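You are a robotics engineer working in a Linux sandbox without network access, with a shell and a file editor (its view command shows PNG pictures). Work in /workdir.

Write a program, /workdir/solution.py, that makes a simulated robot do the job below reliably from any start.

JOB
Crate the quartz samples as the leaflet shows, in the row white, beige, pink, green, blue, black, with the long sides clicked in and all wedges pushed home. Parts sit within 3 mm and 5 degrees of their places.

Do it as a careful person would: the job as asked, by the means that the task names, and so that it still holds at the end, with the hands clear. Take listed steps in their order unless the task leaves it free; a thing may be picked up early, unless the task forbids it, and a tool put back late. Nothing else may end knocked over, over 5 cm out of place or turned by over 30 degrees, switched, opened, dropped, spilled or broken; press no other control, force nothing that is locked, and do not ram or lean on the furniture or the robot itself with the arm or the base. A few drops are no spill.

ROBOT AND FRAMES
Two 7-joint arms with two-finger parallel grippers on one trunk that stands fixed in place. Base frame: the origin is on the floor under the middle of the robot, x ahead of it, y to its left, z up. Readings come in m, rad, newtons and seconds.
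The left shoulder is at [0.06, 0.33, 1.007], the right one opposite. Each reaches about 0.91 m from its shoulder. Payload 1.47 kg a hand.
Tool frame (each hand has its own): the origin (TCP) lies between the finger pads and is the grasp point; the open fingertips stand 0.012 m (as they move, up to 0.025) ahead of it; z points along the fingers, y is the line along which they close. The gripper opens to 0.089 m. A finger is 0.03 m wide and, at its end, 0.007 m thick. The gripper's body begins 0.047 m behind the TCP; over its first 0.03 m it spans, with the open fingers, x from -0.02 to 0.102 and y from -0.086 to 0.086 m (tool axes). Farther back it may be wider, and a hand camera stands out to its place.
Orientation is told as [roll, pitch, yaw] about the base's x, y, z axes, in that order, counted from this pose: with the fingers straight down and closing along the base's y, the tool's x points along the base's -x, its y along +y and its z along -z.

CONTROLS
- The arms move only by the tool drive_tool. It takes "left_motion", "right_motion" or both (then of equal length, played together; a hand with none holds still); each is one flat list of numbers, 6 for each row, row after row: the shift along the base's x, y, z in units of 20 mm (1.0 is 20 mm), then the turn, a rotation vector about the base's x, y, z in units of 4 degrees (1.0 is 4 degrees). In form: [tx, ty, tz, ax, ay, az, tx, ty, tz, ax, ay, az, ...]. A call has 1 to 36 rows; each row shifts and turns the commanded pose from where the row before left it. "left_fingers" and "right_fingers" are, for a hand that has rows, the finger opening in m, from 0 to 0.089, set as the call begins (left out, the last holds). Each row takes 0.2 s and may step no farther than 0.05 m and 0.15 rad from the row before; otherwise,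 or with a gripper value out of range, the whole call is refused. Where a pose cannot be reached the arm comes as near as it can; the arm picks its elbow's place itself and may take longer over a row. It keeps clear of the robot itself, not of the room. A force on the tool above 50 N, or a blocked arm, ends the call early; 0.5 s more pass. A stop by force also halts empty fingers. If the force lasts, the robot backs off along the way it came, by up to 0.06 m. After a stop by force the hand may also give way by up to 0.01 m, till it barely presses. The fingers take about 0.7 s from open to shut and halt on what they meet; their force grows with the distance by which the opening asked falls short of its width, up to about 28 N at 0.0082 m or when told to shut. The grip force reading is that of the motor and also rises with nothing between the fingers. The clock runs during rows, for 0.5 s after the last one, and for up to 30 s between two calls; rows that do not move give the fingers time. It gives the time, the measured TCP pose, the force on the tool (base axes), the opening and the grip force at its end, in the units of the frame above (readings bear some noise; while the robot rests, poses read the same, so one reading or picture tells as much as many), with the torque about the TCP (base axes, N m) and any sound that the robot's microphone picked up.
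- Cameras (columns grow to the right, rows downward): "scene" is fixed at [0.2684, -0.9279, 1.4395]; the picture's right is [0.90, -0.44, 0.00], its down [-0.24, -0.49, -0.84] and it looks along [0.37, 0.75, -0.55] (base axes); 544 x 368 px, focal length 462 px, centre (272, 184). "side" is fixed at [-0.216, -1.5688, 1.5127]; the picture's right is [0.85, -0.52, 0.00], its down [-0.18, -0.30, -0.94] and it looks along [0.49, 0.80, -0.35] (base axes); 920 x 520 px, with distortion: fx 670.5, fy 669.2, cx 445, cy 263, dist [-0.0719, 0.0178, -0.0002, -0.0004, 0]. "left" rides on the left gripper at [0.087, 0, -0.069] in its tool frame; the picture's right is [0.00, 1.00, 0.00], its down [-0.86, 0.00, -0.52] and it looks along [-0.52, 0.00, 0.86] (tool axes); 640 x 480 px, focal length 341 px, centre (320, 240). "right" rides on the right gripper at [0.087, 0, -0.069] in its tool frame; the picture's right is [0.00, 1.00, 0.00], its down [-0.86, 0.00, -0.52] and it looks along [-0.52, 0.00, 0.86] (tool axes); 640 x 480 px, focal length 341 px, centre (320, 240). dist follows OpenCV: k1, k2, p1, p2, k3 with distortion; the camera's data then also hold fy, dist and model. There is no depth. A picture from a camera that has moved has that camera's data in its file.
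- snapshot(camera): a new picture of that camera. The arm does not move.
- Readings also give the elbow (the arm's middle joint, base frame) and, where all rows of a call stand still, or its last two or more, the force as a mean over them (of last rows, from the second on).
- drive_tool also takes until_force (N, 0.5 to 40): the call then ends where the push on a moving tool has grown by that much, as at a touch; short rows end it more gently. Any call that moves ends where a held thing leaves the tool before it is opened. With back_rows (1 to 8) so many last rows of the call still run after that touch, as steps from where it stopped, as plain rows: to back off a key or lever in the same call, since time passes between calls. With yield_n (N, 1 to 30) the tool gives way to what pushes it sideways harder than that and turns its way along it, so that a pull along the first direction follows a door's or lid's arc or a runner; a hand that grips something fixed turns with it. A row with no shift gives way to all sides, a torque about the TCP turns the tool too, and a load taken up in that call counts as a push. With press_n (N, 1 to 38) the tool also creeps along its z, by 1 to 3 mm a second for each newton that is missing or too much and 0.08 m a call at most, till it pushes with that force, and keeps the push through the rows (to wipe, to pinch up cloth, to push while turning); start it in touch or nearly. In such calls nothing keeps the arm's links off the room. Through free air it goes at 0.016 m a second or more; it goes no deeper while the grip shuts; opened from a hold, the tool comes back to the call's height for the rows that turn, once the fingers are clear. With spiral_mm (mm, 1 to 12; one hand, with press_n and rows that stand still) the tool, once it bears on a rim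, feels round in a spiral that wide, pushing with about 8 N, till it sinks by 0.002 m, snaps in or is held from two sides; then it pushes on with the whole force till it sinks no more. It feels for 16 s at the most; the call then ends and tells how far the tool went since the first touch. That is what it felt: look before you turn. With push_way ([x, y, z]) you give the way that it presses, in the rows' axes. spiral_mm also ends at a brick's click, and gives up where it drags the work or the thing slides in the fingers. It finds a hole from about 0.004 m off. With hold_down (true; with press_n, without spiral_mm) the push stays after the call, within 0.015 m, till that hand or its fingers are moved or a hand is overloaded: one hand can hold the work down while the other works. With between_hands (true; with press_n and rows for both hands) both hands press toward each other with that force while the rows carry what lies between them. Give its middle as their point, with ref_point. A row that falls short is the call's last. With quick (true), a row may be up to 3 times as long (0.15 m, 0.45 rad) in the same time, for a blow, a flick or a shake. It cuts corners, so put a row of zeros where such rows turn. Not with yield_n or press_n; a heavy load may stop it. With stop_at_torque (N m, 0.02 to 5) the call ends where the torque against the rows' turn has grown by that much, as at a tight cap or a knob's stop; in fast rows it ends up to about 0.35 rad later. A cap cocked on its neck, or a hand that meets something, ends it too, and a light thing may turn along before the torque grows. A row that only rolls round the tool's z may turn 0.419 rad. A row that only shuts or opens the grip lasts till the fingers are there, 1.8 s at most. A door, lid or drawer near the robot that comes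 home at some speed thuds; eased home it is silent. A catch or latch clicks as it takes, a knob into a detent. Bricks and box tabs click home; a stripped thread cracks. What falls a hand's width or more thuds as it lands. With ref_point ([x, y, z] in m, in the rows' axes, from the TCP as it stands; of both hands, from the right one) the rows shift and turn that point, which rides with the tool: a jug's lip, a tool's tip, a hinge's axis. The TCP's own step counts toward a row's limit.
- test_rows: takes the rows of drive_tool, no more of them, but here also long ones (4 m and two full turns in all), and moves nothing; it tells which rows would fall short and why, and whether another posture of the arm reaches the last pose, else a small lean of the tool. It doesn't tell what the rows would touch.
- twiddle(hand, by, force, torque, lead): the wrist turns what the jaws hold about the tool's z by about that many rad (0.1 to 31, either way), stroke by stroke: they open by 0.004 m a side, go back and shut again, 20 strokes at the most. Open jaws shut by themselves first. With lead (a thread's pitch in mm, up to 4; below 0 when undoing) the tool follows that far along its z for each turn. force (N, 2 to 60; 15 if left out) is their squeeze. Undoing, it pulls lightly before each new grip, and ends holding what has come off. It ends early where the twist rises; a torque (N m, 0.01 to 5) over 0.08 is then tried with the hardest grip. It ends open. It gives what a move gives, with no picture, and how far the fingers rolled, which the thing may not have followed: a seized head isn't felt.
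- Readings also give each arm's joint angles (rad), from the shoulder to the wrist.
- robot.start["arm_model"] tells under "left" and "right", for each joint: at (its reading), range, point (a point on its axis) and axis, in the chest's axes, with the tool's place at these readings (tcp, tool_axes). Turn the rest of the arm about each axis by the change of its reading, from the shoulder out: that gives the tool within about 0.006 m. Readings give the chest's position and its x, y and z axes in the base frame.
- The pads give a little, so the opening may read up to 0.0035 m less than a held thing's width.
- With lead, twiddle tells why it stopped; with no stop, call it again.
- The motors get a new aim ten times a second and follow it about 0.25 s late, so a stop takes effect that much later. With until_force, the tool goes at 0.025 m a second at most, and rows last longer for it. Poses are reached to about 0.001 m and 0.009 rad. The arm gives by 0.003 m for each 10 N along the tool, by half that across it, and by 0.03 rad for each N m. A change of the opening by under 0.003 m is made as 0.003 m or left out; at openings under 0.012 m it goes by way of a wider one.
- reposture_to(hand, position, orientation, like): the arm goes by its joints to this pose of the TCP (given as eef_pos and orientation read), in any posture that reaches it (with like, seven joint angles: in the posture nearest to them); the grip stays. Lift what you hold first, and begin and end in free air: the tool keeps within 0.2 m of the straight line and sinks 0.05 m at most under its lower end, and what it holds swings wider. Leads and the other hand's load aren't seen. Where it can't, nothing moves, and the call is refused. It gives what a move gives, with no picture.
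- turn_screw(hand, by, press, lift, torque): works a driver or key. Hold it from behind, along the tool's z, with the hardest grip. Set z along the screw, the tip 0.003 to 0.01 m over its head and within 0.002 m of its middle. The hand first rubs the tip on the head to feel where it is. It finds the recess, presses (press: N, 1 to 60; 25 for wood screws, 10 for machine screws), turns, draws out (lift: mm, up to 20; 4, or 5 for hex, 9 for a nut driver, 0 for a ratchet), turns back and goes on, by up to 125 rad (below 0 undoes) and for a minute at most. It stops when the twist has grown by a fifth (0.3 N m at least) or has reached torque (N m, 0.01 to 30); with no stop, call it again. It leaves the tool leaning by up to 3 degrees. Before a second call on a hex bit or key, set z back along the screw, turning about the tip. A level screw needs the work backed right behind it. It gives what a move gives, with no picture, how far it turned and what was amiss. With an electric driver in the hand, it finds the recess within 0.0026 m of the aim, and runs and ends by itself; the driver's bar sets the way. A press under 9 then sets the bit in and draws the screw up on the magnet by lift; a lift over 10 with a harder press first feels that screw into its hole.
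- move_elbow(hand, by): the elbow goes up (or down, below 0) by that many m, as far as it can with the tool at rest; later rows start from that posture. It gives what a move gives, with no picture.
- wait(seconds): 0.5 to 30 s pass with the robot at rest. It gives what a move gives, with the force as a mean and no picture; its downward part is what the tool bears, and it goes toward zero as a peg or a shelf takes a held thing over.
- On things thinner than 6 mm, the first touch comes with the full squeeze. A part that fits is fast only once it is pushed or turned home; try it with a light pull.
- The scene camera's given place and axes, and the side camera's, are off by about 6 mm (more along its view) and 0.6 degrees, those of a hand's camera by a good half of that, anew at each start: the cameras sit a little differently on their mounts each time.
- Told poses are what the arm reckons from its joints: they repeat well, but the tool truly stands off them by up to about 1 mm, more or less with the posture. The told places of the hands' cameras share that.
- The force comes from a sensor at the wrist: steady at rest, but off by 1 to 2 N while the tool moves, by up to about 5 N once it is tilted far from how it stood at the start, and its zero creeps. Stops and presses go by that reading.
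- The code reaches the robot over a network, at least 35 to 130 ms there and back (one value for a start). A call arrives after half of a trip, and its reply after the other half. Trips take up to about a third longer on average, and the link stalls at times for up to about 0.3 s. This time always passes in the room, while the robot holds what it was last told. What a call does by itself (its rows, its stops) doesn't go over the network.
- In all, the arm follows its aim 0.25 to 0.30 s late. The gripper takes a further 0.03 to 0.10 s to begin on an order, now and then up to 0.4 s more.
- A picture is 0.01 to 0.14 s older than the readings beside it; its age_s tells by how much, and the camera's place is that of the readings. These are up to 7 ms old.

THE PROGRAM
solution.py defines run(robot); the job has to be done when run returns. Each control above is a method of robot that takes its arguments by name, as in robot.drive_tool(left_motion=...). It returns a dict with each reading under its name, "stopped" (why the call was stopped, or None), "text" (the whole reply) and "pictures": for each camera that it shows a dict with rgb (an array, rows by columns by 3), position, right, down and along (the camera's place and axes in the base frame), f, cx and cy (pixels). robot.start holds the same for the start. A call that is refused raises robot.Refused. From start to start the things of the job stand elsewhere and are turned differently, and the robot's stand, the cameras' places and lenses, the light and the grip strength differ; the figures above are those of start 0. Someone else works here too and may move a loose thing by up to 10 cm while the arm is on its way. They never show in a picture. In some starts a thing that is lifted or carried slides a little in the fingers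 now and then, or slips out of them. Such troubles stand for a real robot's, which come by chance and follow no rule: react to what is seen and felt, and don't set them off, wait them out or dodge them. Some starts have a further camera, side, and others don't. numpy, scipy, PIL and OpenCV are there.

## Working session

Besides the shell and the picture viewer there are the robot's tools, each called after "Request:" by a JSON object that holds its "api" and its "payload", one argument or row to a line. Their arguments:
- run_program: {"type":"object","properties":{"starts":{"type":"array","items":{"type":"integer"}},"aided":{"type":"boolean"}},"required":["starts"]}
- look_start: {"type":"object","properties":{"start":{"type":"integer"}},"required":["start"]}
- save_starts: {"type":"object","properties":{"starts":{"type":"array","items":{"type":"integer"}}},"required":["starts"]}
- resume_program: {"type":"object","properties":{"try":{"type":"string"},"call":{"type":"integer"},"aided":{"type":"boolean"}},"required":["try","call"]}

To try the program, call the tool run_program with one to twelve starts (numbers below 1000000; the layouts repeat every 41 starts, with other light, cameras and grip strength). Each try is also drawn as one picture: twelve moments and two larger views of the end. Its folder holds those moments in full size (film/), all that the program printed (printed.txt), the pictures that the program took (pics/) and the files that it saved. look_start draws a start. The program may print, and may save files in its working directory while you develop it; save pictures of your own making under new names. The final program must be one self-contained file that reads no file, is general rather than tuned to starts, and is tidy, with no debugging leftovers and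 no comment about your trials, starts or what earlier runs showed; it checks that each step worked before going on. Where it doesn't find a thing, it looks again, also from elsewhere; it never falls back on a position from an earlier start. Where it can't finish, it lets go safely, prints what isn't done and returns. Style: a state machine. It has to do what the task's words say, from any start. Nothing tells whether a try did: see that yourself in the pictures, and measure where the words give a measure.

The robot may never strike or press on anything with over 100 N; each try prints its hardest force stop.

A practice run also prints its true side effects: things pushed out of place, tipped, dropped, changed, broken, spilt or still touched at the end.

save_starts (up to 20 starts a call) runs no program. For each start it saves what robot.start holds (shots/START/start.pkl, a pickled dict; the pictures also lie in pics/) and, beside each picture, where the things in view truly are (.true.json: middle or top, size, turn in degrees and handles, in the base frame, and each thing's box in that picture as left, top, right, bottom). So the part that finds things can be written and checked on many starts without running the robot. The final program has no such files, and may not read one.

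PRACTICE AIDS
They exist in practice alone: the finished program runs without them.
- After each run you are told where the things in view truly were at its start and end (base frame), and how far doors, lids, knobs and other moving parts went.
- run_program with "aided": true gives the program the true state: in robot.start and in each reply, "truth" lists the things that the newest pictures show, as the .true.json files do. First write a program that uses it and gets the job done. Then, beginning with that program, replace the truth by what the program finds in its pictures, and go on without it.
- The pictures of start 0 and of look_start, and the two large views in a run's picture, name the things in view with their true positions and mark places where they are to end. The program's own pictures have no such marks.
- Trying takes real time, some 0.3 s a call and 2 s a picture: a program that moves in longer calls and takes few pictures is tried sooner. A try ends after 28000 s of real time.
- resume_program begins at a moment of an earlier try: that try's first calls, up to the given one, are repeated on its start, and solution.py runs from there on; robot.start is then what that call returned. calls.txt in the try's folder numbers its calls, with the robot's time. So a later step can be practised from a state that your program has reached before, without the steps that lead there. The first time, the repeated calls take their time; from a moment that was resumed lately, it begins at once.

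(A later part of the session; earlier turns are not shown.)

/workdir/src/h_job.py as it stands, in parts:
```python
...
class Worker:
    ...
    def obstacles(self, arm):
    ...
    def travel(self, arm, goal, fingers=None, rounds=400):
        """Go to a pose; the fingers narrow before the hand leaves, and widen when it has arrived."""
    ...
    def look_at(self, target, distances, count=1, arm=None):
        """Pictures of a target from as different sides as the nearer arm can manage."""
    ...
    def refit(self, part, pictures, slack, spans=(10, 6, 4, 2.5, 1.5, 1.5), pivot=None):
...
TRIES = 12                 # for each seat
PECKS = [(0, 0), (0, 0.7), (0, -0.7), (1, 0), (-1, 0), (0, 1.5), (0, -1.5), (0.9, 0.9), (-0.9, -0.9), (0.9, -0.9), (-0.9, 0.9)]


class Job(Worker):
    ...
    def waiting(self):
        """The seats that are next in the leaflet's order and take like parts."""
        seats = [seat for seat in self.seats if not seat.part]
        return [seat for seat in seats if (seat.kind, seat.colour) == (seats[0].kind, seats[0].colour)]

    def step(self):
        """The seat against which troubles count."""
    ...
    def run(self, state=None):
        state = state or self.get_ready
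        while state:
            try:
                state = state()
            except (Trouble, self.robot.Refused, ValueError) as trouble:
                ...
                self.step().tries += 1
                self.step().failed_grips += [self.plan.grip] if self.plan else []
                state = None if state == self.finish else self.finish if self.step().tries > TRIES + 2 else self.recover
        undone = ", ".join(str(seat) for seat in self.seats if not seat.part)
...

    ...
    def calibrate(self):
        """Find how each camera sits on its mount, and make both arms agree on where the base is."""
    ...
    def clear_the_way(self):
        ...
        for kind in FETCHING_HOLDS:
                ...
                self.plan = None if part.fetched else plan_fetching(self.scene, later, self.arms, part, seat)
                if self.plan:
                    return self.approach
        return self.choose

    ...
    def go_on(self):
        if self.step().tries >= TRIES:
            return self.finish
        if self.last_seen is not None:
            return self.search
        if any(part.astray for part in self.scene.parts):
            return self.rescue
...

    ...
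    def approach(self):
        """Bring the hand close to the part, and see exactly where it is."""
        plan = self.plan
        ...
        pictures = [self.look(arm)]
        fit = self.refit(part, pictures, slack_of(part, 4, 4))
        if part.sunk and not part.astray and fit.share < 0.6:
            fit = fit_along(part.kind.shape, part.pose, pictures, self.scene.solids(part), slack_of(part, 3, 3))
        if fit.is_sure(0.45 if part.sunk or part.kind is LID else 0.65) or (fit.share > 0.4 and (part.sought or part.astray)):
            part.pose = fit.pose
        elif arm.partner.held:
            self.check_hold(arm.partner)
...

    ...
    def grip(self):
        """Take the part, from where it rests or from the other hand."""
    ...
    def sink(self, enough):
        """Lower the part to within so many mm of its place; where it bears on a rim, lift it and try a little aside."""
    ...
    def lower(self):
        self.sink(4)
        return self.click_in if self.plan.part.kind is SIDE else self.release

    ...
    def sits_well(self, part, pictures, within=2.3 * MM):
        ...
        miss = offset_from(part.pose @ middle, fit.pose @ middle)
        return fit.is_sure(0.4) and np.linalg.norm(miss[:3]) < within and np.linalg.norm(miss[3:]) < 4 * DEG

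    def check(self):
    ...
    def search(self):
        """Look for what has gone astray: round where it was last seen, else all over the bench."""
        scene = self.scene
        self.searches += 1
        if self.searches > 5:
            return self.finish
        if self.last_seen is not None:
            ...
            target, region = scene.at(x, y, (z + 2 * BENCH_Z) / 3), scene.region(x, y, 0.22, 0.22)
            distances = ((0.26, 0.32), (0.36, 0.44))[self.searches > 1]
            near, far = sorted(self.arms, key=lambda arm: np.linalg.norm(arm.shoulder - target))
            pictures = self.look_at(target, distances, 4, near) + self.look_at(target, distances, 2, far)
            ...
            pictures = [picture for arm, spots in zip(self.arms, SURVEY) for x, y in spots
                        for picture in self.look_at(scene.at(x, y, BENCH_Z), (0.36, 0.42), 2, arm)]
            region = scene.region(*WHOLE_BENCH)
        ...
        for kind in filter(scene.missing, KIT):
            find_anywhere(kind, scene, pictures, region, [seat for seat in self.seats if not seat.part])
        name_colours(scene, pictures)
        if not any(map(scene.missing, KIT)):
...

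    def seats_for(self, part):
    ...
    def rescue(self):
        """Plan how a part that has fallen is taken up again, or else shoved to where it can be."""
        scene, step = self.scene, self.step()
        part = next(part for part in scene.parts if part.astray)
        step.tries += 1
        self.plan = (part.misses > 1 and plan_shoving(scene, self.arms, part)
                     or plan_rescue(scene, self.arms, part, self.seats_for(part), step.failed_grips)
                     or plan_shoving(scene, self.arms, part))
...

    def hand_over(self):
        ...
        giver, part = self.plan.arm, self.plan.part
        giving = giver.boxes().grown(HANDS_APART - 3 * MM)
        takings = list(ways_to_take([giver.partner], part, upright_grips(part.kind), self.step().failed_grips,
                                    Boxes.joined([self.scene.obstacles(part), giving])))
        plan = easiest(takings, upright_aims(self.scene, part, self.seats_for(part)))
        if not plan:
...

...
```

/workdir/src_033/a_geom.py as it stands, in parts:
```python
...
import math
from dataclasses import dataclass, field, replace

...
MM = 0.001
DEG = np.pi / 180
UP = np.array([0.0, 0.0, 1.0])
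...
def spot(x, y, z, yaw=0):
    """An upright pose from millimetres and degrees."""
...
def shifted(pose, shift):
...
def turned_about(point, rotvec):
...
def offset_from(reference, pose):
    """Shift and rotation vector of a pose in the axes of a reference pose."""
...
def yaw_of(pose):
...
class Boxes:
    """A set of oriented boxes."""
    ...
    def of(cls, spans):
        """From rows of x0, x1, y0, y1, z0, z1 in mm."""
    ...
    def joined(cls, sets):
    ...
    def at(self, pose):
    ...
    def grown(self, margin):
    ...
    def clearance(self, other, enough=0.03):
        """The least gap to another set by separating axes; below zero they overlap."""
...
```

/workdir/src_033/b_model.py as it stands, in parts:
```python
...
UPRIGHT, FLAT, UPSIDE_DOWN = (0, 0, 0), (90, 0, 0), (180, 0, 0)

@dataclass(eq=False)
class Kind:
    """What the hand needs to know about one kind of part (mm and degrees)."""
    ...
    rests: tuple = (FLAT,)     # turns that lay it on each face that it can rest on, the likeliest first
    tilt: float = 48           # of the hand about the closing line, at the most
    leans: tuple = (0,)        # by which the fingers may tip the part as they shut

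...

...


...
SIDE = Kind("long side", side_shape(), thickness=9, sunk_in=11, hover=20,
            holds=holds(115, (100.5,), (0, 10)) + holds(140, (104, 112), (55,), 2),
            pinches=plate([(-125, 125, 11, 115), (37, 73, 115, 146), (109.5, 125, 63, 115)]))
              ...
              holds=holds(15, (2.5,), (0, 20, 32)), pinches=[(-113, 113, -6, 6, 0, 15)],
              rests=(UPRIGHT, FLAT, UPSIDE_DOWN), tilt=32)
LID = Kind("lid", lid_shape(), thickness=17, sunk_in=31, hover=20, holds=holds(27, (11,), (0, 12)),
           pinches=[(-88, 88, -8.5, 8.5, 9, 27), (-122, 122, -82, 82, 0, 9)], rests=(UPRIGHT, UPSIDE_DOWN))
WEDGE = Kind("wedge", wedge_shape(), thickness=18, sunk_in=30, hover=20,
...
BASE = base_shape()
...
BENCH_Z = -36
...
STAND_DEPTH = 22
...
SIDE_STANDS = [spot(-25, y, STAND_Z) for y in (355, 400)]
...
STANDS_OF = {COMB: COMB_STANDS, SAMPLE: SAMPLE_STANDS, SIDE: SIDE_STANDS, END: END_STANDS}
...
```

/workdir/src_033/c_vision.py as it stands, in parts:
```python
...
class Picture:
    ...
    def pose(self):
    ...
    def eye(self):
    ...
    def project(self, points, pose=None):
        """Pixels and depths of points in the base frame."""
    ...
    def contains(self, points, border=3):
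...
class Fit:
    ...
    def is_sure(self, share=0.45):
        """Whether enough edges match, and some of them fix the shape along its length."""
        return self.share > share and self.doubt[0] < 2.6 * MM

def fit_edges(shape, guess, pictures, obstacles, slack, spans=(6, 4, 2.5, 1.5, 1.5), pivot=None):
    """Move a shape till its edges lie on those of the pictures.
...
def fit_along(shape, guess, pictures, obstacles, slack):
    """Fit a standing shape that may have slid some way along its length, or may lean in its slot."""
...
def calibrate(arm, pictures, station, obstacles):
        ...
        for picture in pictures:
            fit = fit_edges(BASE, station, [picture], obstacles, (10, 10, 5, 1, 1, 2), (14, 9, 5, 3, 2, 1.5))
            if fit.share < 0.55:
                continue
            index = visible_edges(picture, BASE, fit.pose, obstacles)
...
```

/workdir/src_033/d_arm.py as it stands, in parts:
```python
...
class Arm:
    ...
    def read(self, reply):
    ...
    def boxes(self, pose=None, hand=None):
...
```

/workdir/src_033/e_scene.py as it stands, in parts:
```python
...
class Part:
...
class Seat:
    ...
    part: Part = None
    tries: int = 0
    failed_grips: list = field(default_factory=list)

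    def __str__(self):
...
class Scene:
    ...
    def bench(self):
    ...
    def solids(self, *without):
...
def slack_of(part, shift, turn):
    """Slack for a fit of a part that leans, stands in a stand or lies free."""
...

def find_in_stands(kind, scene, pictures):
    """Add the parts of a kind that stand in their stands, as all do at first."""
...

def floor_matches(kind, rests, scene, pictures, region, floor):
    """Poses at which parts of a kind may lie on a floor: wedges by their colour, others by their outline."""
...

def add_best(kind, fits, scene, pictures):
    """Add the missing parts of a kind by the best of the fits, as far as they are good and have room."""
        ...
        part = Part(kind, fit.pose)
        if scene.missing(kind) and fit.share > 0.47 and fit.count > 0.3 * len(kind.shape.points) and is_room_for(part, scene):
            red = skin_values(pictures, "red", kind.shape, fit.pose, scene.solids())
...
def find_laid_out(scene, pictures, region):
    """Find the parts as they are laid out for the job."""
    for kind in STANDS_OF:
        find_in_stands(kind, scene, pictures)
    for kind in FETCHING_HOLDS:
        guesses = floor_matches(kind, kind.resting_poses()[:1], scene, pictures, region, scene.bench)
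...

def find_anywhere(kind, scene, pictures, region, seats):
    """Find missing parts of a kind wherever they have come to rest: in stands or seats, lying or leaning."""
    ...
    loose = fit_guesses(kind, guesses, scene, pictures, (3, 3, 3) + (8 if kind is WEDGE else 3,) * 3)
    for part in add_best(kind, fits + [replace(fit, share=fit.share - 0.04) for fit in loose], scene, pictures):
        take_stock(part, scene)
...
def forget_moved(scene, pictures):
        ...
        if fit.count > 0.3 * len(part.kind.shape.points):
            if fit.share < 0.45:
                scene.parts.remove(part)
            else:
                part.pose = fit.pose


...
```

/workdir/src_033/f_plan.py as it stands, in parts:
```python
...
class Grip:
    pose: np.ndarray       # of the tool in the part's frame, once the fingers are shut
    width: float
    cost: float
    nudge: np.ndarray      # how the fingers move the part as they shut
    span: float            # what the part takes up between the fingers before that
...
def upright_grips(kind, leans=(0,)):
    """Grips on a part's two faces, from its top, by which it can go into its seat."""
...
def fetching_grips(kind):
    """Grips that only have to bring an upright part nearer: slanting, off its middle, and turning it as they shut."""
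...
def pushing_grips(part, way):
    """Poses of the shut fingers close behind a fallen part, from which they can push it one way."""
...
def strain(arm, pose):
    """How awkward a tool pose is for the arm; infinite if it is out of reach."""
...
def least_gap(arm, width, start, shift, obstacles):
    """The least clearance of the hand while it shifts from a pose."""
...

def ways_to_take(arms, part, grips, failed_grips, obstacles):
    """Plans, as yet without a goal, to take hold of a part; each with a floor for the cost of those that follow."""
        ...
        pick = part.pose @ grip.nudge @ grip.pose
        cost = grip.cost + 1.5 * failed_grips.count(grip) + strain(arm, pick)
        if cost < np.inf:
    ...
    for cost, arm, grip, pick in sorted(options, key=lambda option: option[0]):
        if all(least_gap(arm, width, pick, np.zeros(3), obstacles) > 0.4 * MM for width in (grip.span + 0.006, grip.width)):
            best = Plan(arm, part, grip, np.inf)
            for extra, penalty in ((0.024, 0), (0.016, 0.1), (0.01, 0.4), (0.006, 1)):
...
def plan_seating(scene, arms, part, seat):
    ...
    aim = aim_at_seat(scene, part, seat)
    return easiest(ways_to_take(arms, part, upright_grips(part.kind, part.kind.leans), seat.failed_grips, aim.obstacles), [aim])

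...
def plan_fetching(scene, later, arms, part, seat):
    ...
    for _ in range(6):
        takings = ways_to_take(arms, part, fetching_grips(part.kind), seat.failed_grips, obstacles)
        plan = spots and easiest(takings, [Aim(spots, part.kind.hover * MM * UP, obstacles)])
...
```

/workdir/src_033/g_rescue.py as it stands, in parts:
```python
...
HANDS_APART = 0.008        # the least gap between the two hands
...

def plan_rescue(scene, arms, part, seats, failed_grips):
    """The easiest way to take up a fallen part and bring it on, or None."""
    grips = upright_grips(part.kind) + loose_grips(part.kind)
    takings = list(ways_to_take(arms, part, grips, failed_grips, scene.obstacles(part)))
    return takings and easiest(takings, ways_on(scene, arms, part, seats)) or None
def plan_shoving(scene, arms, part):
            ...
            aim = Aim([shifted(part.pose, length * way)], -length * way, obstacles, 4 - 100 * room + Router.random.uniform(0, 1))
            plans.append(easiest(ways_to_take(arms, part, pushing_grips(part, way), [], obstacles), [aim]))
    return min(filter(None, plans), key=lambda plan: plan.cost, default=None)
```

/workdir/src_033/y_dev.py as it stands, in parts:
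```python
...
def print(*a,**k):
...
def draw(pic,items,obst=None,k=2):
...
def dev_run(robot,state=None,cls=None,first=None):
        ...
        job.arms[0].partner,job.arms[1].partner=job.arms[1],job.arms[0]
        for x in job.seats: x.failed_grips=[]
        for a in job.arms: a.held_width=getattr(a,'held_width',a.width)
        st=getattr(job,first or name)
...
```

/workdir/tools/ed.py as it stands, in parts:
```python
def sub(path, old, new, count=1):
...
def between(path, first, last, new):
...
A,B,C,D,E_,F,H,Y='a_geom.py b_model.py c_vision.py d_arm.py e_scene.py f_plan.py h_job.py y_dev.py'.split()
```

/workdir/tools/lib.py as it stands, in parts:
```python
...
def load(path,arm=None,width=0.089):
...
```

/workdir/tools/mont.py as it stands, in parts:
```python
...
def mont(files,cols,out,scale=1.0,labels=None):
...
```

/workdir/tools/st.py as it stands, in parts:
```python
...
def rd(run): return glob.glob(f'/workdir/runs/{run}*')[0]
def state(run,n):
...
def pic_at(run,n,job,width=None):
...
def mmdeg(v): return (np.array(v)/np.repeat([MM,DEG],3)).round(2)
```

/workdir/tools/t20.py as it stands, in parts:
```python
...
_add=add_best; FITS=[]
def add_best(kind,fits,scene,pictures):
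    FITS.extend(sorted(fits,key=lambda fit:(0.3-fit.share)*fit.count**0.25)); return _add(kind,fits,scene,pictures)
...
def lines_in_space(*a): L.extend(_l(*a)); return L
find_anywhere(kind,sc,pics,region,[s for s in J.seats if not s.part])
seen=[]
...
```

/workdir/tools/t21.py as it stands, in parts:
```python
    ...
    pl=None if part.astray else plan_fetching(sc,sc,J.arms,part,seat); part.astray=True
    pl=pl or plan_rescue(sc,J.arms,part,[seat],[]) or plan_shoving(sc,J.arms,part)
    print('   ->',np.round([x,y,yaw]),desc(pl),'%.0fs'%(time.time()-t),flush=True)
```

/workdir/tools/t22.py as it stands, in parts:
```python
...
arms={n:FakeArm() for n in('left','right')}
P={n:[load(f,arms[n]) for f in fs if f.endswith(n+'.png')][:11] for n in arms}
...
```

```bash
cd /workdir; cat > tools/t23.py <<'EOF'
exec(open('/workdir/tools/st.py').read())
run=sys.argv[1]
st=pickle.load(open(rd(run)+'/states.pkl','rb')); n=min(st)
J=state(run,n); sc=J.scene
calls=[c for c in (int(l.split()[0]) for l in open(rd(run)+'/calls.txt') if 'snapshot' in l) if c<=n]
pics=[pic_at(run,c,J,0.089) for c in calls]
sc.parts=[p for p in sc.parts if p.kind is not SIDE]
ex=[Part(SIDE,sc.station@s,sunk=22) for s in SIDE_STANDS]; sc.parts+=ex
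for part in ex:
    for lean in (-6,-3,0,3,6):
        g=part.pose@turned_about(10*MM*UP,(lean*DEG,0,0))
        f=fit_edges(SIDE.shape,g,pics,sc.solids(part),(3,1,0.7,2,0,0.7)); print(lean,round(f.share,2),f.count,mmdeg(offset_from(part.pose,f.pose)))
    f=fit_edges(SIDE.shape,part.pose,pics,sc.solids(part),(3,1,0.7,1,0,0.7))
    print([(round(g.share,2),g.count) for g in (fit_edges(SIDE.shape,f.pose,[p],sc.solids(part),(.1,.1,.1,.1,0,.1),(1.5,1.5)) for p in pics)])
ims=[]
for p in pics:
    c=ex[0].middle
    if p.contains(c[None])[0]:
        im=draw(p,[(SIDE.shape,e.pose) for e in ex],sc.solids().grown(-0.0005),2); u,v=np.clip(p.project(c)[0],(150,130),(490,350)).astype(int)*2; ims.append(im[v-260:v+260,u-300:u+300])
mont(ims[:6],3,'/tmp/m.jpg')
EOF
python3 tools/t23.py 033_start100
```

```text
-6 0.28 1551 [ 0.8  -2.1  -0.62 -5.58 -0.   -0.06]
-3 0.28 1557 [ 0.92 -1.81 -0.03 -4.41  0.    0.06]
0 0.46 1687 [ 1.94 -0.69  0.34 -0.4   0.   -0.03]
3 0.33 1757 [ 1.38  1.25  1.39  3.69 -0.01  0.26]
6 0.29 1760 [ 1.87  0.43  2.53  5.14 -0.    0.1 ]
[(0.26, 16), (0.23, 155), (0.26, 4), (0.0, 0), (0.0, 0), (0.5, 335), (0.32, 180), (0.42, 334), (0.7, 340), (0.0, 0), (0.0, 0), (0.0, 0), (0.53, 153), (0.54, 163), (0.0, 0), (0.0, 0), (0.0, 0)]
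-6 0.28 1083 [ 0.73  0.82 -1.43 -4.95  0.06  1.04]
-3 0.32 1111 [ 1.16 -0.31 -0.59 -3.03  0.    0.03]
0 0.52 1264 [ 1.2  -0.42 -0.42 -0.11  0.   -0.24]
3 0.35 1355 [ 1.61  0.6   1.4   3.69 -0.    0.19]
6 0.29 1397 [ 1.6   0.69 -0.2   4.98  0.01 -0.27]
[(0.21, 4), (0.51, 97), (0.0, 0), (0.0, 0), (0.0, 0), (0.65, 231), (0.65, 196), (0.43, 317), (0.54, 261), (0.0, 0), (0.0, 0), (0.0, 0), (0.46, 78), (0.46, 74), (0.0, 0), (0.0, 0), (0.0, 0)]
```

View /tmp/m.jpg

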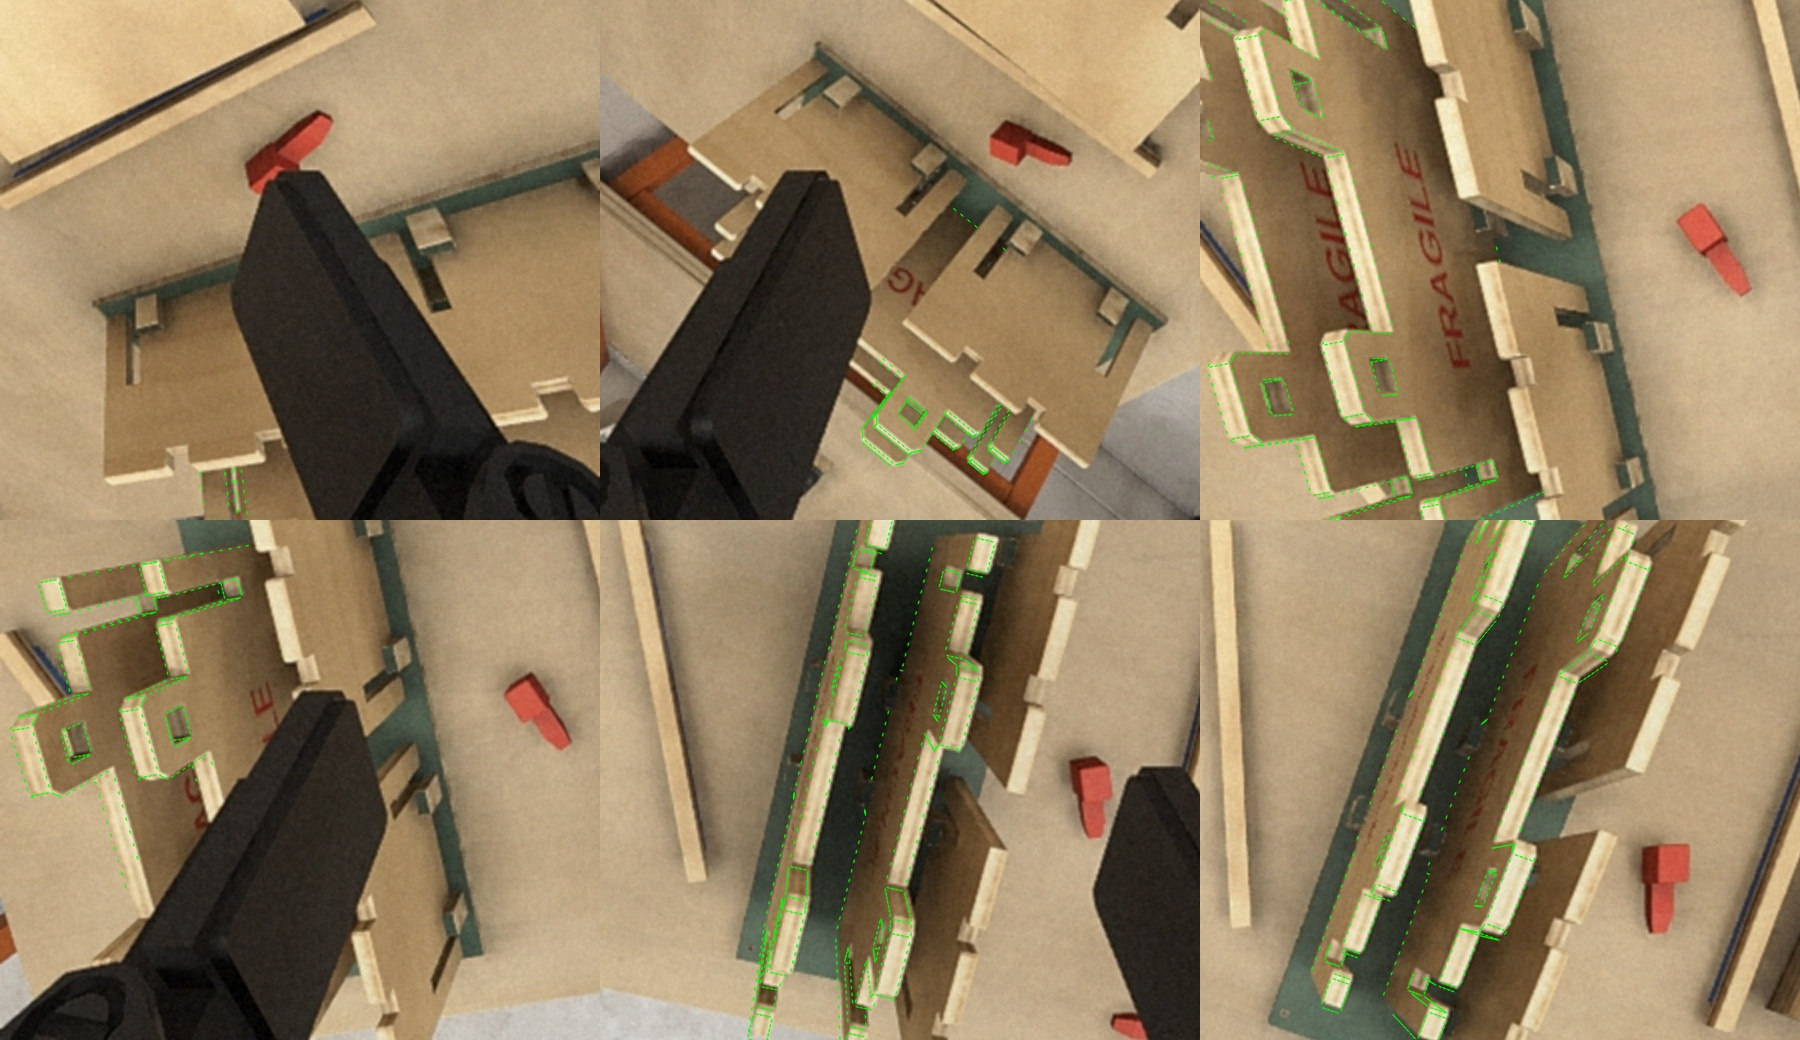

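```bash
cd /workdir; cat >> tools/stats.py <<'EOF'
    print('  shares approach',np.sort(p[:,6]*100)[:5],'check',np.sort(c[:,6]*100)[:5])
EOF
python3 tools/stats.py 019_start25 022 024 030 033 | grep -v "at z\|check |x\|approach doubt"; grep -h "fit crate" runs/033*/log.txt | grep -v "n 0 " | sed 's/.*share //' | awk '$3>60{print $1}' | sort -n | awk '{a[NR]=$1}END{print a[1],a[2],a[3],a[5],a[10],a[20],a[int(NR/2)],NR}'; grep -h "  stand \|  found " runs/0[23]*/log.txt | awk '{print $1,$2,$(NF-1)}' | sort -k3 -n | head -14 | tr '\n' ';'
```

```text
comb 17 
  shares approach [70. 70. 70. 71. 71.] check [58. 60. 62. 62. 63.]
sample 47 
  shares approach [51. 53. 53. 56. 58.] check [60. 62. 66. 66. 68.]
side 13 
  shares approach [21. 73. 76. 76. 78.] check [64. 65. 65. 67. 69.]
end 12 
  shares approach [75. 75. 76. 76. 77.] check [69. 71. 73. 74. 75.]
batten 12 
  shares approach [81. 87. 88. 88. 89.] check [74. 76. 78. 78. 81.]
lid 6 
  shares approach [70. 72. 73. 74. 75.] check [68. 71. 73. 73. 73.]
wedge 20 
  shares approach [68. 72. 73. 73. 74.] check [63. 65. 67. 68. 73.]
0.28 0.35 0.42 0.43 0.44 0.46 0.58 268
stand long 0.06;stand long 0.07;stand long 0.07;stand long 0.07;stand comb 0.08;stand comb 0.08;stand long 0.08;stand long 0.08;stand comb 0.09;stand long 0.09;stand long 0.09;stand comb 0.1;stand comb 0.1;stand comb 0.11;
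```

```bash
cd /workdir; cat > /tmp/e.py <<'EOF'
exec(open('/workdir/tools/ed.py').read())
G='g_rescue.py'
# 1 calibration from several guesses
sub(C,"""            fit = fit_edges(BASE, station, [picture], obstacles, (10, 10, 5, 1, 1, 2), (14, 9, 5, 3, 2, 1.5))
            if fit.share < 0.55:
""","""            fit = max((fit_edges(BASE, station @ spot(x, y, 0), [picture], obstacles, (10, 10, 5, 1, 1, 2), (14, 9, 5, 3, 2, 1.5))
                       for x, y in itertools.product((0, -6, 6, -12, 12), (0, -9, 9))), key=lambda fit: fit.share)
            if fit.share < 0.55:
""")
sub(C,"self.doubt[0] < 2.6 * MM","self.doubt[0] < 1.2 * MM")
# 2, 3 planning
sub(F,"def ways_to_take(arms, part, grips, failed_grips, obstacles):","def ways_to_take(arms, part, grips, obstacles):")
sub(F,"cost = grip.cost + 1.5 * failed_grips.count(grip) + strain(arm, pick)","cost = grip.cost + strain(arm, pick)")
sub(F,"""        if all(least_gap(arm, width, pick, np.zeros(3), obstacles) > 0.4 * MM for width in (grip.span + 0.006, grip.width)):
""","""        if has_room_to_turn(part, grip, obstacles) and all(
                least_gap(arm, width, pick, np.zeros(3), obstacles) > 0.4 * MM for width in (grip.span + 0.006, grip.width)):
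""")
sub(F,"""def ways_to_take(""","""def has_room_to_turn(part, grip, obstacles):
    \"\"\"Whether a part meets nothing as the fingers turn it on the bench.\"\"\"
    if abs(yaw_of(grip.nudge)) < DEG:
        return True
    turned = part.kind.shape.boxes.at(shifted(part.pose @ grip.nudge, 3 * MM * UP))
    return turned.clearance(obstacles) > 2 * MM


def ways_to_take(""")
sub(F,"upright_grips(part.kind, part.kind.leans), seat.failed_grips, aim.obstacles)","upright_grips(part.kind, part.kind.leans), aim.obstacles)")
sub(F,"fetching_grips(part.kind), seat.failed_grips, obstacles)","fetching_grips(part.kind), obstacles)")
sub(F,"""    width: float
    cost: float
    nudge""","""    width: float
    cost: float            # grows each time that a step with it fails
    nudge""")
sub(G,"def plan_rescue(scene, arms, part, seats, failed_grips):","def plan_rescue(scene, arms, part, seats):")
sub(G,"grips, failed_grips, scene.obstacles(part))","grips, scene.obstacles(part))")
sub(G,"pushing_grips(part, way), [], obstacles)","pushing_grips(part, way), obstacles)")
sub(E_,"""    tries: int = 0
    failed_grips: list = field(default_factory=list)
""","""    tries: int = 0
""")
sub(A,"dataclass, field, replace","dataclass, replace")
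sub(H,"""                self.step().failed_grips += [self.plan.grip] if self.plan else []
""","""                if self.plan:
                    self.plan.grip.cost += 1.5
""")
sub(H,"self.seats_for(part), step.failed_grips)","self.seats_for(part))")
sub(H,"""        scene, step = self.scene, self.step()
        part = next(part for part in scene.parts if part.astray)
        step.tries += 1
""","""        scene = self.scene
        part = next(part for part in scene.parts if part.astray)
        self.step().tries += 1
""")
sub(H,"""upright_grips(part.kind), self.step().failed_grips,
                                    Boxes.joined([self.scene.obstacles(part), giving])))""","""upright_grips(part.kind), obstacles))""")
sub(H,"""        giving = giver.boxes().grown(HANDS_APART - 3 * MM)
""","""        obstacles = Boxes.joined([self.scene.obstacles(part), giver.boxes().grown(HANDS_APART - 3 * MM)])
""")
# 4 a second look where the ends don't show
sub(H,"""        fit = self.refit(part, pictures, slack_of(part, 4, 4))
        if part.sunk and""","""        fit = self.refit(part, pictures, slack_of(part, 4, 4))
        if fit.share > 0.4 and not (fit.is_sure(0) or part.astray):
            pictures += self.look_at(part.middle, (0.22, 0.28), 2, arm)
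            self.travel(arm, shifted(plan.pick, plan.run_up), plan.opening)
            fit = self.refit(part, pictures, slack_of(part, 4, 4))
        if part.sunk and""")
sub(H,'''"""Bring the hand close to the part, and see exactly where it is."""''','''"""Bring the hand close to the part and see exactly where it is; from above as well, if its ends don't show."""''')
sub(H,"fit.is_sure(0.45 if part.sunk or part.kind is LID else 0.65)","fit.is_sure(0.45 if part.sunk or part.kind is LID else 0.6)")
# 5 heights
sub(B,"""    tilt: float = 48 ""","""    proud: float = 4           # how much too high it may seem, once it is down in its seat
    tilt: float = 48 """)
sub(B,"rests=(UPRIGHT, FLAT, UPSIDE_DOWN), tilt=32)","rests=(UPRIGHT, FLAT, UPSIDE_DOWN), proud=1, tilt=32)")
sub(B,"rests=(UPRIGHT, UPSIDE_DOWN))","rests=(UPRIGHT, UPSIDE_DOWN), proud=1.6)")
sub(H,"        self.sink(4)\n","        self.sink(self.plan.part.kind.proud)\n")
sub(H,"""PECKS = [(0, 0), (0, 0.7), (0, -0.7), (1, 0), (-1, 0), (0, 1.5), (0, -1.5), (0.9, 0.9), (-0.9, -0.9), (0.9, -0.9), (-0.9, 0.9)]
""","""PECKS = [(0, 0), (0, 0.7), (0, -0.7), (1, 0), (-1, 0), (0, 1.5), (0, -1.5),    # mm along and across a seat
         (0.9, 0.9), (-0.9, -0.9), (0.9, -0.9), (-0.9, 0.9), (2.4, 0), (-2.4, 0)]
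""")
sub(H,"""        return fit.is_sure(0.4) and np.linalg.norm(miss[:3]) < within and np.linalg.norm(miss[3:]) < 4 * DEG
""","""        return (fit.is_sure(0.4) and np.linalg.norm(miss[:3]) < within and miss[2] < 1.4 * MM
                and np.linalg.norm(miss[3:]) < 4 * DEG)
""")
# 6 stands
between(E_,"def find_in_stands(","def floor_matches(",'''def find_in_stands(scene, pictures):
    """Add the parts that stand in their stands, as all do at first."""
    expected = [Part(kind, scene.station @ stand, sunk=STAND_DEPTH) for kind, stands in STANDS_OF.items() for stand in stands]
    scene.parts += expected
    for part in expected:
        fit = fit_edges(part.kind.shape, part.pose, pictures, scene.solids(part), (3, 1, 0.7, 1, 0, 0.7))
        if fit.share < 0.42:
            fit = fit_along(part.kind.shape, part.pose, pictures, scene.solids(part), (3, 1, 0.7, 1, 0, 0.7))
            part.pose = fit.pose
        print("   stand", part.kind.name, round(fit.share, 2), fit.count)  # DEV
        if fit.share < ABSENT:
            scene.parts.remove(part)


''')
sub(E_,"""    for kind in STANDS_OF:
        find_in_stands(kind, scene, pictures)
""","""    find_in_stands(scene, pictures)
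""")
sub(E_,"""@dataclass(eq=False)
class Part:""","""FOUND, ABSENT = 0.47, 0.3      # shares of a part's edges that must show to find it, and to go on believing in it


@dataclass(eq=False)
class Part:""")
# 7
sub(E_,"""            if fit.share < 0.45:
                scene.parts.remove(part)
            else:
                part.pose = fit.pose
""","""            if fit.share < ABSENT:
                scene.parts.remove(part)
            elif fit.share > FOUND:
                part.pose = fit.pose
""")
# 8
sub(E_,"def add_best(kind, fits, scene, pictures):","def add_best(kind, fits, scene, pictures, least=FOUND):")
sub(E_,"fit.share > 0.47 and","fit.share > least and")
sub(E_,"def find_anywhere(kind, scene, pictures, region, seats):","def find_anywhere(kind, scene, pictures, region, seats, least):")
sub(E_,"for fit in loose], scene, pictures):","for fit in loose], scene, pictures, least):")
sub(H,"""            find_anywhere(kind, scene, pictures, region, [seat for seat in self.seats if not seat.part])
""","""            seats = [seat for seat in self.seats if not seat.part]
            find_anywhere(kind, scene, pictures, region, seats, FOUND - 0.02 * (self.searches - 1))
""")
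sub(H,"""for picture in self.look_at(scene.at(x, y, BENCH_Z), (0.36, 0.42), 2, arm)]""","""for picture in self.look_at(scene.at(x, y, BENCH_Z), distances, 2, arm)]""")
sub(H,"""            distances = ((0.26, 0.32), (0.36, 0.44))[self.searches > 1]
""","")
sub(H,"""            return self.finish
        if self.last_seen is not None:
            x, y, z""","""            return self.finish
        distances = ((0.36, 0.44), (0.27, 0.33))[self.searches % 2]
        if self.last_seen is not None:
            x, y, z""")
sub(H,"""        if self.last_seen is not None:
            return self.search
""","""        if self.last_seen is not None or 0 < self.searches < 3:
            return self.search
""")
sub(Y,"        for x in job.seats: x.failed_grips=[]\n","")
EOF
python3 /tmp/e.py; grep -n "failed_grips" src/*.py tools/t2.py tools/t19.py tools/t21.py; cat tools/ed.py; python3 tools/t22.py 033_start104 >/dev/null; cat >> tools/t22.py <<'EOF'
t=time.time(); st2=calibrate(arms['right'],P['right'][1:6],st,Boxes.of([])); print(st2[:3,3],offset_from(np.eye(4),arms['right'].mount)/np.repeat([MM,DEG],3),time.time()-t)
EOF
python3 tools/t22.py 033_start104
```

```text
def sub(path, old, new, count=1):
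    path='/workdir/src/'+path
    s=open(path).read(); assert s.count(old)>=1,(path,old); open(path,'w').write(s.replace(old,new,count))
def between(path, first, last, new):
    path='/workdir/src/'+path
    s=open(path).read(); a=s.index(first); b=s.index(last,a); open(path,'w').write(s[:a]+new+s[b:])
A,B,C,D,E_,F,H,Y='a_geom.py b_model.py c_vision.py d_arm.py e_scene.py f_plan.py h_job.py y_dev.py'.split()
[0.5272 0.0241 0.7813] 0.8201385826630401
[0.5264 0.0217 0.7777] [-2.4283  0.0045  2.0907  0.1699  0.0258  0.6238]
0.35 180 [1.4 2.7 1.1 0.1 0.4 0. ]
0.39 184 [ 0.3 -0.5 -2.2 -0.3  0.3 -0.5]
0.98 184 [-0.8  6.9  2.1  0.4  0.2 -0. ]
0.39 184 [-3.2 -0.3 -0.5  0.5 -0.2 -0.4]
0.94 170 [ 1.6 -8.  -3.1 -0.2 -0.3 -0.4]
[0.5249 0.0217 0.7755] [ 2.4256  4.3004  4.9994  0.0186  0.5324 -0.0301] 1.1222338676452637
```

```bash
cd /workdir; sed -i 's/,\[seat\],\[\])/,[seat])/' tools/t19.py tools/t21.py; sed -i 's/if not s.part\])$/if not s.part],FOUND)/; s/def add_best(kind,fits,scene,pictures):/def add_best(kind,fits,scene,pictures,least=0.47):/' tools/t20.py; tools/build.sh z_one 033_start96 558; echo 'COUNT=3' >> solution.py
```

```text
2597 solution.pyresume at 558 choose
```

Request:
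{"api": "resume_program", "payload": {
  "try": "033_start96",
  "call": 558
}}

```text
start 96: the program ran to its end; ended at 1744 s after 125 calls; force stops 0; side effects: none; picture: runs/034_start96/film.png
truly, at the start (base frame, m): notched comb middle [0.5, -0.08, 0.766], turned -90.0 degrees; short crate end middle [0.562, 0.23, 0.798], turned 0.0 degrees; padded batten middle [0.664, 0.394, 0.747], turned 165.0 degrees; notched comb middle [0.544, -0.08, 0.766], turned -90.0 degrees; short crate end middle [0.738, 0.23, 0.798], turned 0.0 degrees; padded batten middle [0.797, 0.024, 0.747], turned -89.0 degrees; white quartz sample middle [0.675, -0.295, 0.786], turned -90.0 degrees; beige quartz sample middle [0.525, -0.295, 0.786], turned -90.0 degrees; pink quartz sample middle [0.775, -0.295, 0.786], turned -90.0 degrees; green quartz sample middle [0.575, -0.295, 0.786], turned -90.0 degrees; blue quartz sample middle [0.725, -0.295, 0.786], turned -90.0 degrees; black quartz sample middle [0.625, -0.295, 0.786], turned -90.0 degrees; slotted crate lid middle [0.633, -0.535, 0.753], turned -124.0 degrees; red crate wedge middle [0.514, 0.091, 0.75], turned 39.0 degrees; red crate wedge middle [0.693, 0.161, 0.75], turned -111.0 degrees; red crate wedge middle [0.61, 0.1, 0.75], turned 22.0 degrees
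truly, at the end (base frame, m): notched comb middle [0.634, -0.082, 0.785], turned -89.0 degrees; short crate end middle [0.661, -0.186, 0.828], turned 1.0 degrees; padded batten middle [0.633, -0.082, 0.872], turned -89.0 degrees; notched comb middle [0.686, -0.081, 0.785], turned -89.0 degrees; short crate end middle [0.658, 0.023, 0.828], turned 1.0 degrees; padded batten middle [0.686, -0.081, 0.872], turned 91.0 degrees; white quartz sample middle [0.659, 0.001, 0.824], turned -179.0 degrees; beige quartz sample middle [0.659, -0.032, 0.824], turned -179.0 degrees; pink quartz sample middle [0.659, -0.065, 0.824], turned -179.0 degrees; green quartz sample middle [0.661, -0.098, 0.824], turned 1.0 degrees; blue quartz sample middle [0.661, -0.131, 0.824], turned 1.0 degrees; black quartz sample middle [0.659, -0.164, 0.824], turned 1.0 degrees; slotted crate lid middle [0.66, -0.082, 0.894], turned 91.0 degrees; red crate wedge middle [0.514, 0.091, 0.75], turned 39.0 degrees; red crate wedge middle [0.693, 0.161, 0.75], turned -111.0 degrees; red crate wedge middle [0.714, -0.135, 0.899], turned 91.0 degrees
   fit hand 2 0.58 300 slid 0.61 297 [-0.2  0.3 -0.  -0.1 -0.4  0. ] ACROSS
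peck 574 lid 3.3
peck 576 lid 3.0
peck 578 lid 2.9
peck 580 lid 3.2
peck 582 lid 2.9
peck 584 lid 2.4
peck 586 lid 2.5
   fit hand 2 0.59 300 slid 0.66 309 [ 0.6  0.3 -0.1 -0.  -0.9  0. ] ACROSS
peck 592 lid 3.6
peck 594 lid 2.3
peck 596 lid 2.6
peck 598 lid 2.6
peck 600 lid 3.6
peck 602 lid 2.3
Trouble in lower: the lid doesn't go in

   ^ 603
   fit hand 2 0.61 435 slid 0.67 432 [ 0.3  0.6 -0.6  0.  -0.4  0. ] ACROSS
   fit hand 2 0.67 437 slid 0.68 438 [ 0.2  0.2 -0.3  0.1 -0.3 -0.3] ACROSS
STOCK lid False 0 [ 624.  -483.   753.7] [0. 0. 1.]
STOCK batten True 10 [632.  -77.7 875. ] [0.03 0.05 1.  ]
Trouble in inspect: the near batten isn't in its place

   ^ 624
== #624 near batten fetch-astray w12: right tilt8 lean0 tw0 x-2 z28 open18 cost2.8
   fit hand 2 0.38 130 slid 0.54 130 [ 0.  -0.1 -1.2  0.  -0.1 -0.1] ACROSS
second look 641 near batten
   fit hand 2 0.49 127 slid 0.51 127 [ 0.   0.2  0.2  0.  -0.7 -0. ] ACROSS
Not done: far left wedge, near right wedge, near left wedge.
real 473.3365697860718
```

```bash
cd /workdir; cat tools/t2.py; (timeout 560 python3 tools/t2.py $(seq 0 2 40) > /tmp/t2a.txt 2>&1 &) ; timeout 560 python3 tools/t2.py $(seq 1 2 39) > /tmp/t2b.txt 2>&1; sleep 10; cat /tmp/t2a.txt /tmp/t2b.txt | cut -c1-230 | head -70
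```

```text
exec(open('/workdir/tools/lib.py').read())
def desc(pl):
    g=pl.grip; z=g.pose[:3,2]
    return f"{pl.arm.name[0]} tilt{np.degrees(np.arctan2(z[0],-z[2])):.0f} lean{np.degrees(np.arcsin(z[1])):.0f} tw{yaw_of(g.nudge)/DEG:.0f} x{g.pose[0,3]*1000:.0f} c{pl.cost:.1f}"
for s in map(int,sys.argv[1:]):
    sc=true_scene(s); R=robot_of(s); arms=[Arm(R,n) for n in('left','right')]; out=[]; t=time.time(); seats=leaflet_steps()
    for kind in (BATTEN,LID,WEDGE):
        later=sc.foreseen(seats,kind); parts=[p for p in sc.parts if p.kind is kind]; ss=[x for x in seats if x.kind is kind]
        plans=match_up(later,arms,parts,ss)
        out.append(kind.name+' '+' '.join(f'{p.cost:.1f}' for p in plans))
        free=[x for x in ss if x not in [p.seat for p in plans]]
        for p,seat in zip([p for p in parts if p not in [q.part for q in plans]],free):
            t1=time.time(); pl=plan_fetching(sc,later,arms,p,seat)
            r=min(np.linalg.norm((p.middle-a.shoulder)[:2]) for a in arms)
            out.append(f"\n      FETCH {np.round((p.middle-sc.station[:3,3])[:2]*1000)} yaw{yaw_of(p.pose)/DEG:.0f} r={r:.3f} "+(desc(pl)+f' to {np.round((pl.goal[:3,3]-sc.station[:3,3])[:2]*1000)} {yaw_of(pl.goal)/DEG:.0f}' if pl else 'NONE')+f' {time.time()-t1:.0f}s\n     ')
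            if pl: p.pose=pl.goal
    print(s,sc.station[:2,3],*out,f'{time.time()-t:.0f}s',flush=True)
0 [ 0.675 -0.03 ] batten 3.3 1.6 lid 0.9 wedge 0.7 0.9 
      FETCH [188.  62.] yaw-133 r=0.857 l tilt-51 lean8 tw-45 x9 c9.3 to [-140.  245.] -135 6s
      11s
2 [ 0.575 -0.03 ] batten 1.1 0.6 lid 0.0 wedge 0.6 2.4 
      FETCH [130.  47.] yaw23 r=0.717 r tilt20 lean0 tw0 x-5 c1.5 to [-170.  170.] -45 4s
      8s
4 [0.625 0.12 ] batten 0.6 
      FETCH [164. 113.] yaw-102 r=0.736 l tilt-20 lean11 tw-15 x4 c2.9 to [130. 195.] 180 4s
      lid 1.5 wedge 1.8 1.0 0.6 8s
6 [0.625 0.12 ] batten 0.6 3.7 lid 1.5 wedge 1.0 0.6 0.6 4s
8 [0.525 0.02 ] batten 0.6 0.6 lid 0.0 wedge 1.4 1.2 0.6 7s
10 [0.625 0.12 ] batten 0.8 
      FETCH [190.  62.] yaw58 r=0.770 l tilt31 lean-10 tw-15 x-4 c2.6 to [-50. 470.] 0 3s
      lid 1.5 wedge 1.5 0.6 1.5 6s
12 [ 0.625 -0.03 ] batten 0.8 
      FETCH [219. 108.] yaw-66 r=0.823 l tilt41 lean9 tw15 x-47 c3.7 to [-20. 220.] 0 2s
      lid 0.1 wedge 2.9 0.6 3.5 7s
14 [ 0.675 -0.08 ] batten 2.2 
      FETCH [122. 104.] yaw-89 r=0.798 r tilt-30 lean0 tw-30 x44 c8.5 to [ 130. -380.] 135 4s
      lid 0.5 wedge 7.4 0.6 0.6 9s
16 [ 0.625 -0.08 ] batten 0.9 
      FETCH [144. 117.] yaw-110 r=0.767 r tilt-40 lean0 tw0 x47 c4.4 to [130. 245.] -135 5s
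      lid 0.0 wedge 1.2 1.4 0.6 9s
18 [0.675 0.07 ] batten  
      FETCH [ 11. 167.] yaw-177 r=0.633 l tilt0 lean0 tw0 x0 c3.1 to [-50. 470.] 180 3s
      lid 2.4 wedge 2.0 0.6 0.6 
      FETCH [140. -55.] yaw94 r=0.818 r tilt-0 lean-50 tw0 x0 c5.4 to [-110.  195.] 135 4s
      12s
20 [0.625 0.12 ] batten 0.6 0.9 lid 1.5 wedge 0.6 0.6 
      FETCH [170.  -6.] yaw-101 r=0.766 l tilt0 lean30 tw0 x0 c3.2 to [-50. 470.] 180 2s
      4s
22 [0.525 0.02 ] batten 0.6 0.6 lid 0.0 wedge 0.8 0.8 0.6 2s
24 [ 0.625 -0.08 ] batten 1.2 
      FETCH [197.  90.] yaw59 r=0.827 r tilt40 lean0 tw-15 x-47 c4.7 to [100. 220.] 0 2s
      lid 0.0 wedge 1.2 0.6 2.0 6s
26 [0.675 0.02 ] batten 2.5 1.2 lid 1.5 wedge 2.3 0.6 0.6 5s
28 [0.575 0.07 ] batten 0.6 1.5 lid 0.1 wedge 1.6 1.1 0.6 7s
30 [0.675 0.02 ] batten 2.5 1.1 lid 1.5 wedge 0.6 0.6 
      FETCH [-80. 260.] yaw-111 r=0.538 r tilt-50 lean0 tw0 x9 c5.1 to [  40. -330.] 180 22s
      29s
32 [0.675 0.02 ] batten 1.2 
      FETCH [150.  21.] yaw-83 r=0.818 l tilt31 lean10 tw30 x-44 c5.7 to [100. 245.] 0 11s
      lid 1.5 wedge 2.4 0.6 0.6 17s
1 [0.625 0.02 ] batten 0.6 
      FETCH [162. 161.] yaw67 r=0.742 l tilt31 lean-10 tw-15 x-4 c3.2 to [130. 170.] -45 4s
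      lid 0.3 wedge 1.7 1.8 0.8 20s
3 [0.625 0.02 ] batten 0.6 
      FETCH [162.  57.] yaw-88 r=0.770 l tilt20 lean11 tw15 x-44 c3.8 to [130. 245.] 0 3s
      lid 0.3 wedge 1.7 0.6 0.6 7s
5 [0.575 0.07 ] batten 0.6 
      FETCH [227. 164.] yaw71 r=0.748 l tilt20 lean-11 tw-15 x-4 c2.4 to [-50. 245.] 180 3s
      lid 0.1 wedge 1.1 0.6 1.1 6s
7 [0.575 0.02 ] batten 2.5 0.6 lid 0.0 wedge 0.8 0.6 
      FETCH [-209.  -31.] yaw-93 r=0.442 r tilt0 lean0 tw0 x-0 c1.9 to [-170.  145.] 0 3s
      6s
9 [ 0.575 -0.03 ] batten 1.4 0.6 lid 0.0 wedge 0.8 0.9 0.8 4s
11 [0.625 0.12 ] batten 0.8 0.8 lid 1.5 wedge 4.0 3.5 0.6 3s
13 [0.575 0.07 ] batten 0.6 2.6 lid 0.1 wedge 0.8 2.4 0.8 4s
15 [0.525 0.07 ] batten 0.6 0.8 lid 0.0 wedge 0.9 0.8 2.2 2s
17 [ 0.625 -0.08 ] batten 2.2 1.0 lid 0.0 wedge 0.6 0.6 
      FETCH [188. 108.] yaw145 r=0.811 l tilt-40 lean0 tw0 x7 c3.8 to [-170.  145.] 90 2s
      6s
19 [ 0.675 -0.031] batten 1.2 
      FETCH [201.  86.] yaw-32 r=0.861 l tilt40 lean0 tw15 x-47 c6.1 to [-50. 470.] 0 15s
      lid 0.9 wedge 2.5 0.8 0.6 20s
21 [ 0.625 -0.03 ] batten 2.9 0.6 lid 0.1 wedge 1.6 1.0 0.6 5s
23 [0.575 0.02 ] batten 0.6 0.6 lid 0.0 wedge 0.8 0.6 0.6 3s
25 [0.575 0.07 ] batten 1.1 
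      FETCH [215.  20.] yaw54 r=0.769 l tilt31 lean-10 tw-15 x-4 c3.2 to [130. 195.] 0 3s
      lid 0.1 wedge 0.8 0.6 2.3 4s
```

```bash
cd /workdir; cat /tmp/t2a.txt /tmp/t2b.txt | cut -c1-200 | grep -A3 "^\(34\|36\|38\|40\|27\|29\|31\|33\|35\|37\|39\) " | grep -v "^ *[0-9]*s$"; grep -c NONE /tmp/t2a.txt /tmp/t2b.txt; tools/build.sh z_run; rm -rf src_033; cp -r src src_035
```

```text
34 [0.675 0.12 ] batten 0.6 
      FETCH [130.  22.] yaw-79 r=0.768 l tilt31 lean10 tw0 x-5 c4.5 to [-50. 520.] 0 4s
      lid 3.6 wedge 0.6 1.0 
      FETCH [ 45. 168.] yaw168 r=0.661 l tilt-0 lean-10 tw0 x-0 c3.4 to [-140.  170.] -135 12s
--
36 [ 0.575 -0.03 ] batten 0.6 0.9 lid 0.0 wedge 0.8 0.6 0.6 4s
1 [0.625 0.02 ] batten 0.6 
      FETCH [162. 161.] yaw67 r=0.742 l tilt31 lean-10 tw-15 x-4 c3.2 to [130. 170.] -45 4s
      lid 0.3 wedge 1.7 1.8 0.8 20s
--
27 [0.675 0.02 ] batten 2.5 1.2 lid 1.5 wedge 0.6 0.6 
      FETCH [157. 117.] yaw155 r=0.796 l tilt-40 lean0 tw0 x7 c4.5 to [-140.  195.] -135 14s
29 [ 0.675 -0.03 ] batten 3.2 1.8 lid 0.9 wedge 1.3 0.6 
      FETCH [211.  67.] yaw-43 r=0.877 l tilt41 lean9 tw0 x-19 c10.7 to [-140.  220.] 180 8s
31 [ 0.525 -0.03 ] batten 0.6 0.6 lid 0.0 wedge 0.8 0.6 2.2 3s
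33 [ 0.675 -0.08 ] batten 3.0 0.6 lid 0.5 wedge 5.7 0.6 1.5 6s
35 [ 0.575 -0.08 ] batten 0.8 0.7 lid 0.0 wedge 0.8 
      FETCH [-210.   28.] yaw95 r=0.413 r tilt0 lean0 tw0 x-0 c1.7 to [ -50. -330.] 180 5s
      
      FETCH [133. 122.] yaw-3 r=0.709 l tilt10 lean0 tw0 x-3 c2.3 to [100. 220.] -90 5s
--
37 [0.575 0.12 ] batten 0.6 1.1 lid 0.5 wedge 1.0 2.8 
      FETCH [-206.  -42.] yaw-95 r=0.399 r tilt0 lean40 tw0 x0 c3.5 to [ 130. -330.] -90 6s
39 [0.525 0.02 ] batten 0.6 0.6 lid 0.0 wedge 1.4 0.8 2.0 5s
/tmp/t2a.txt:0
/tmp/t2b.txt:0
2589 solution.py
```

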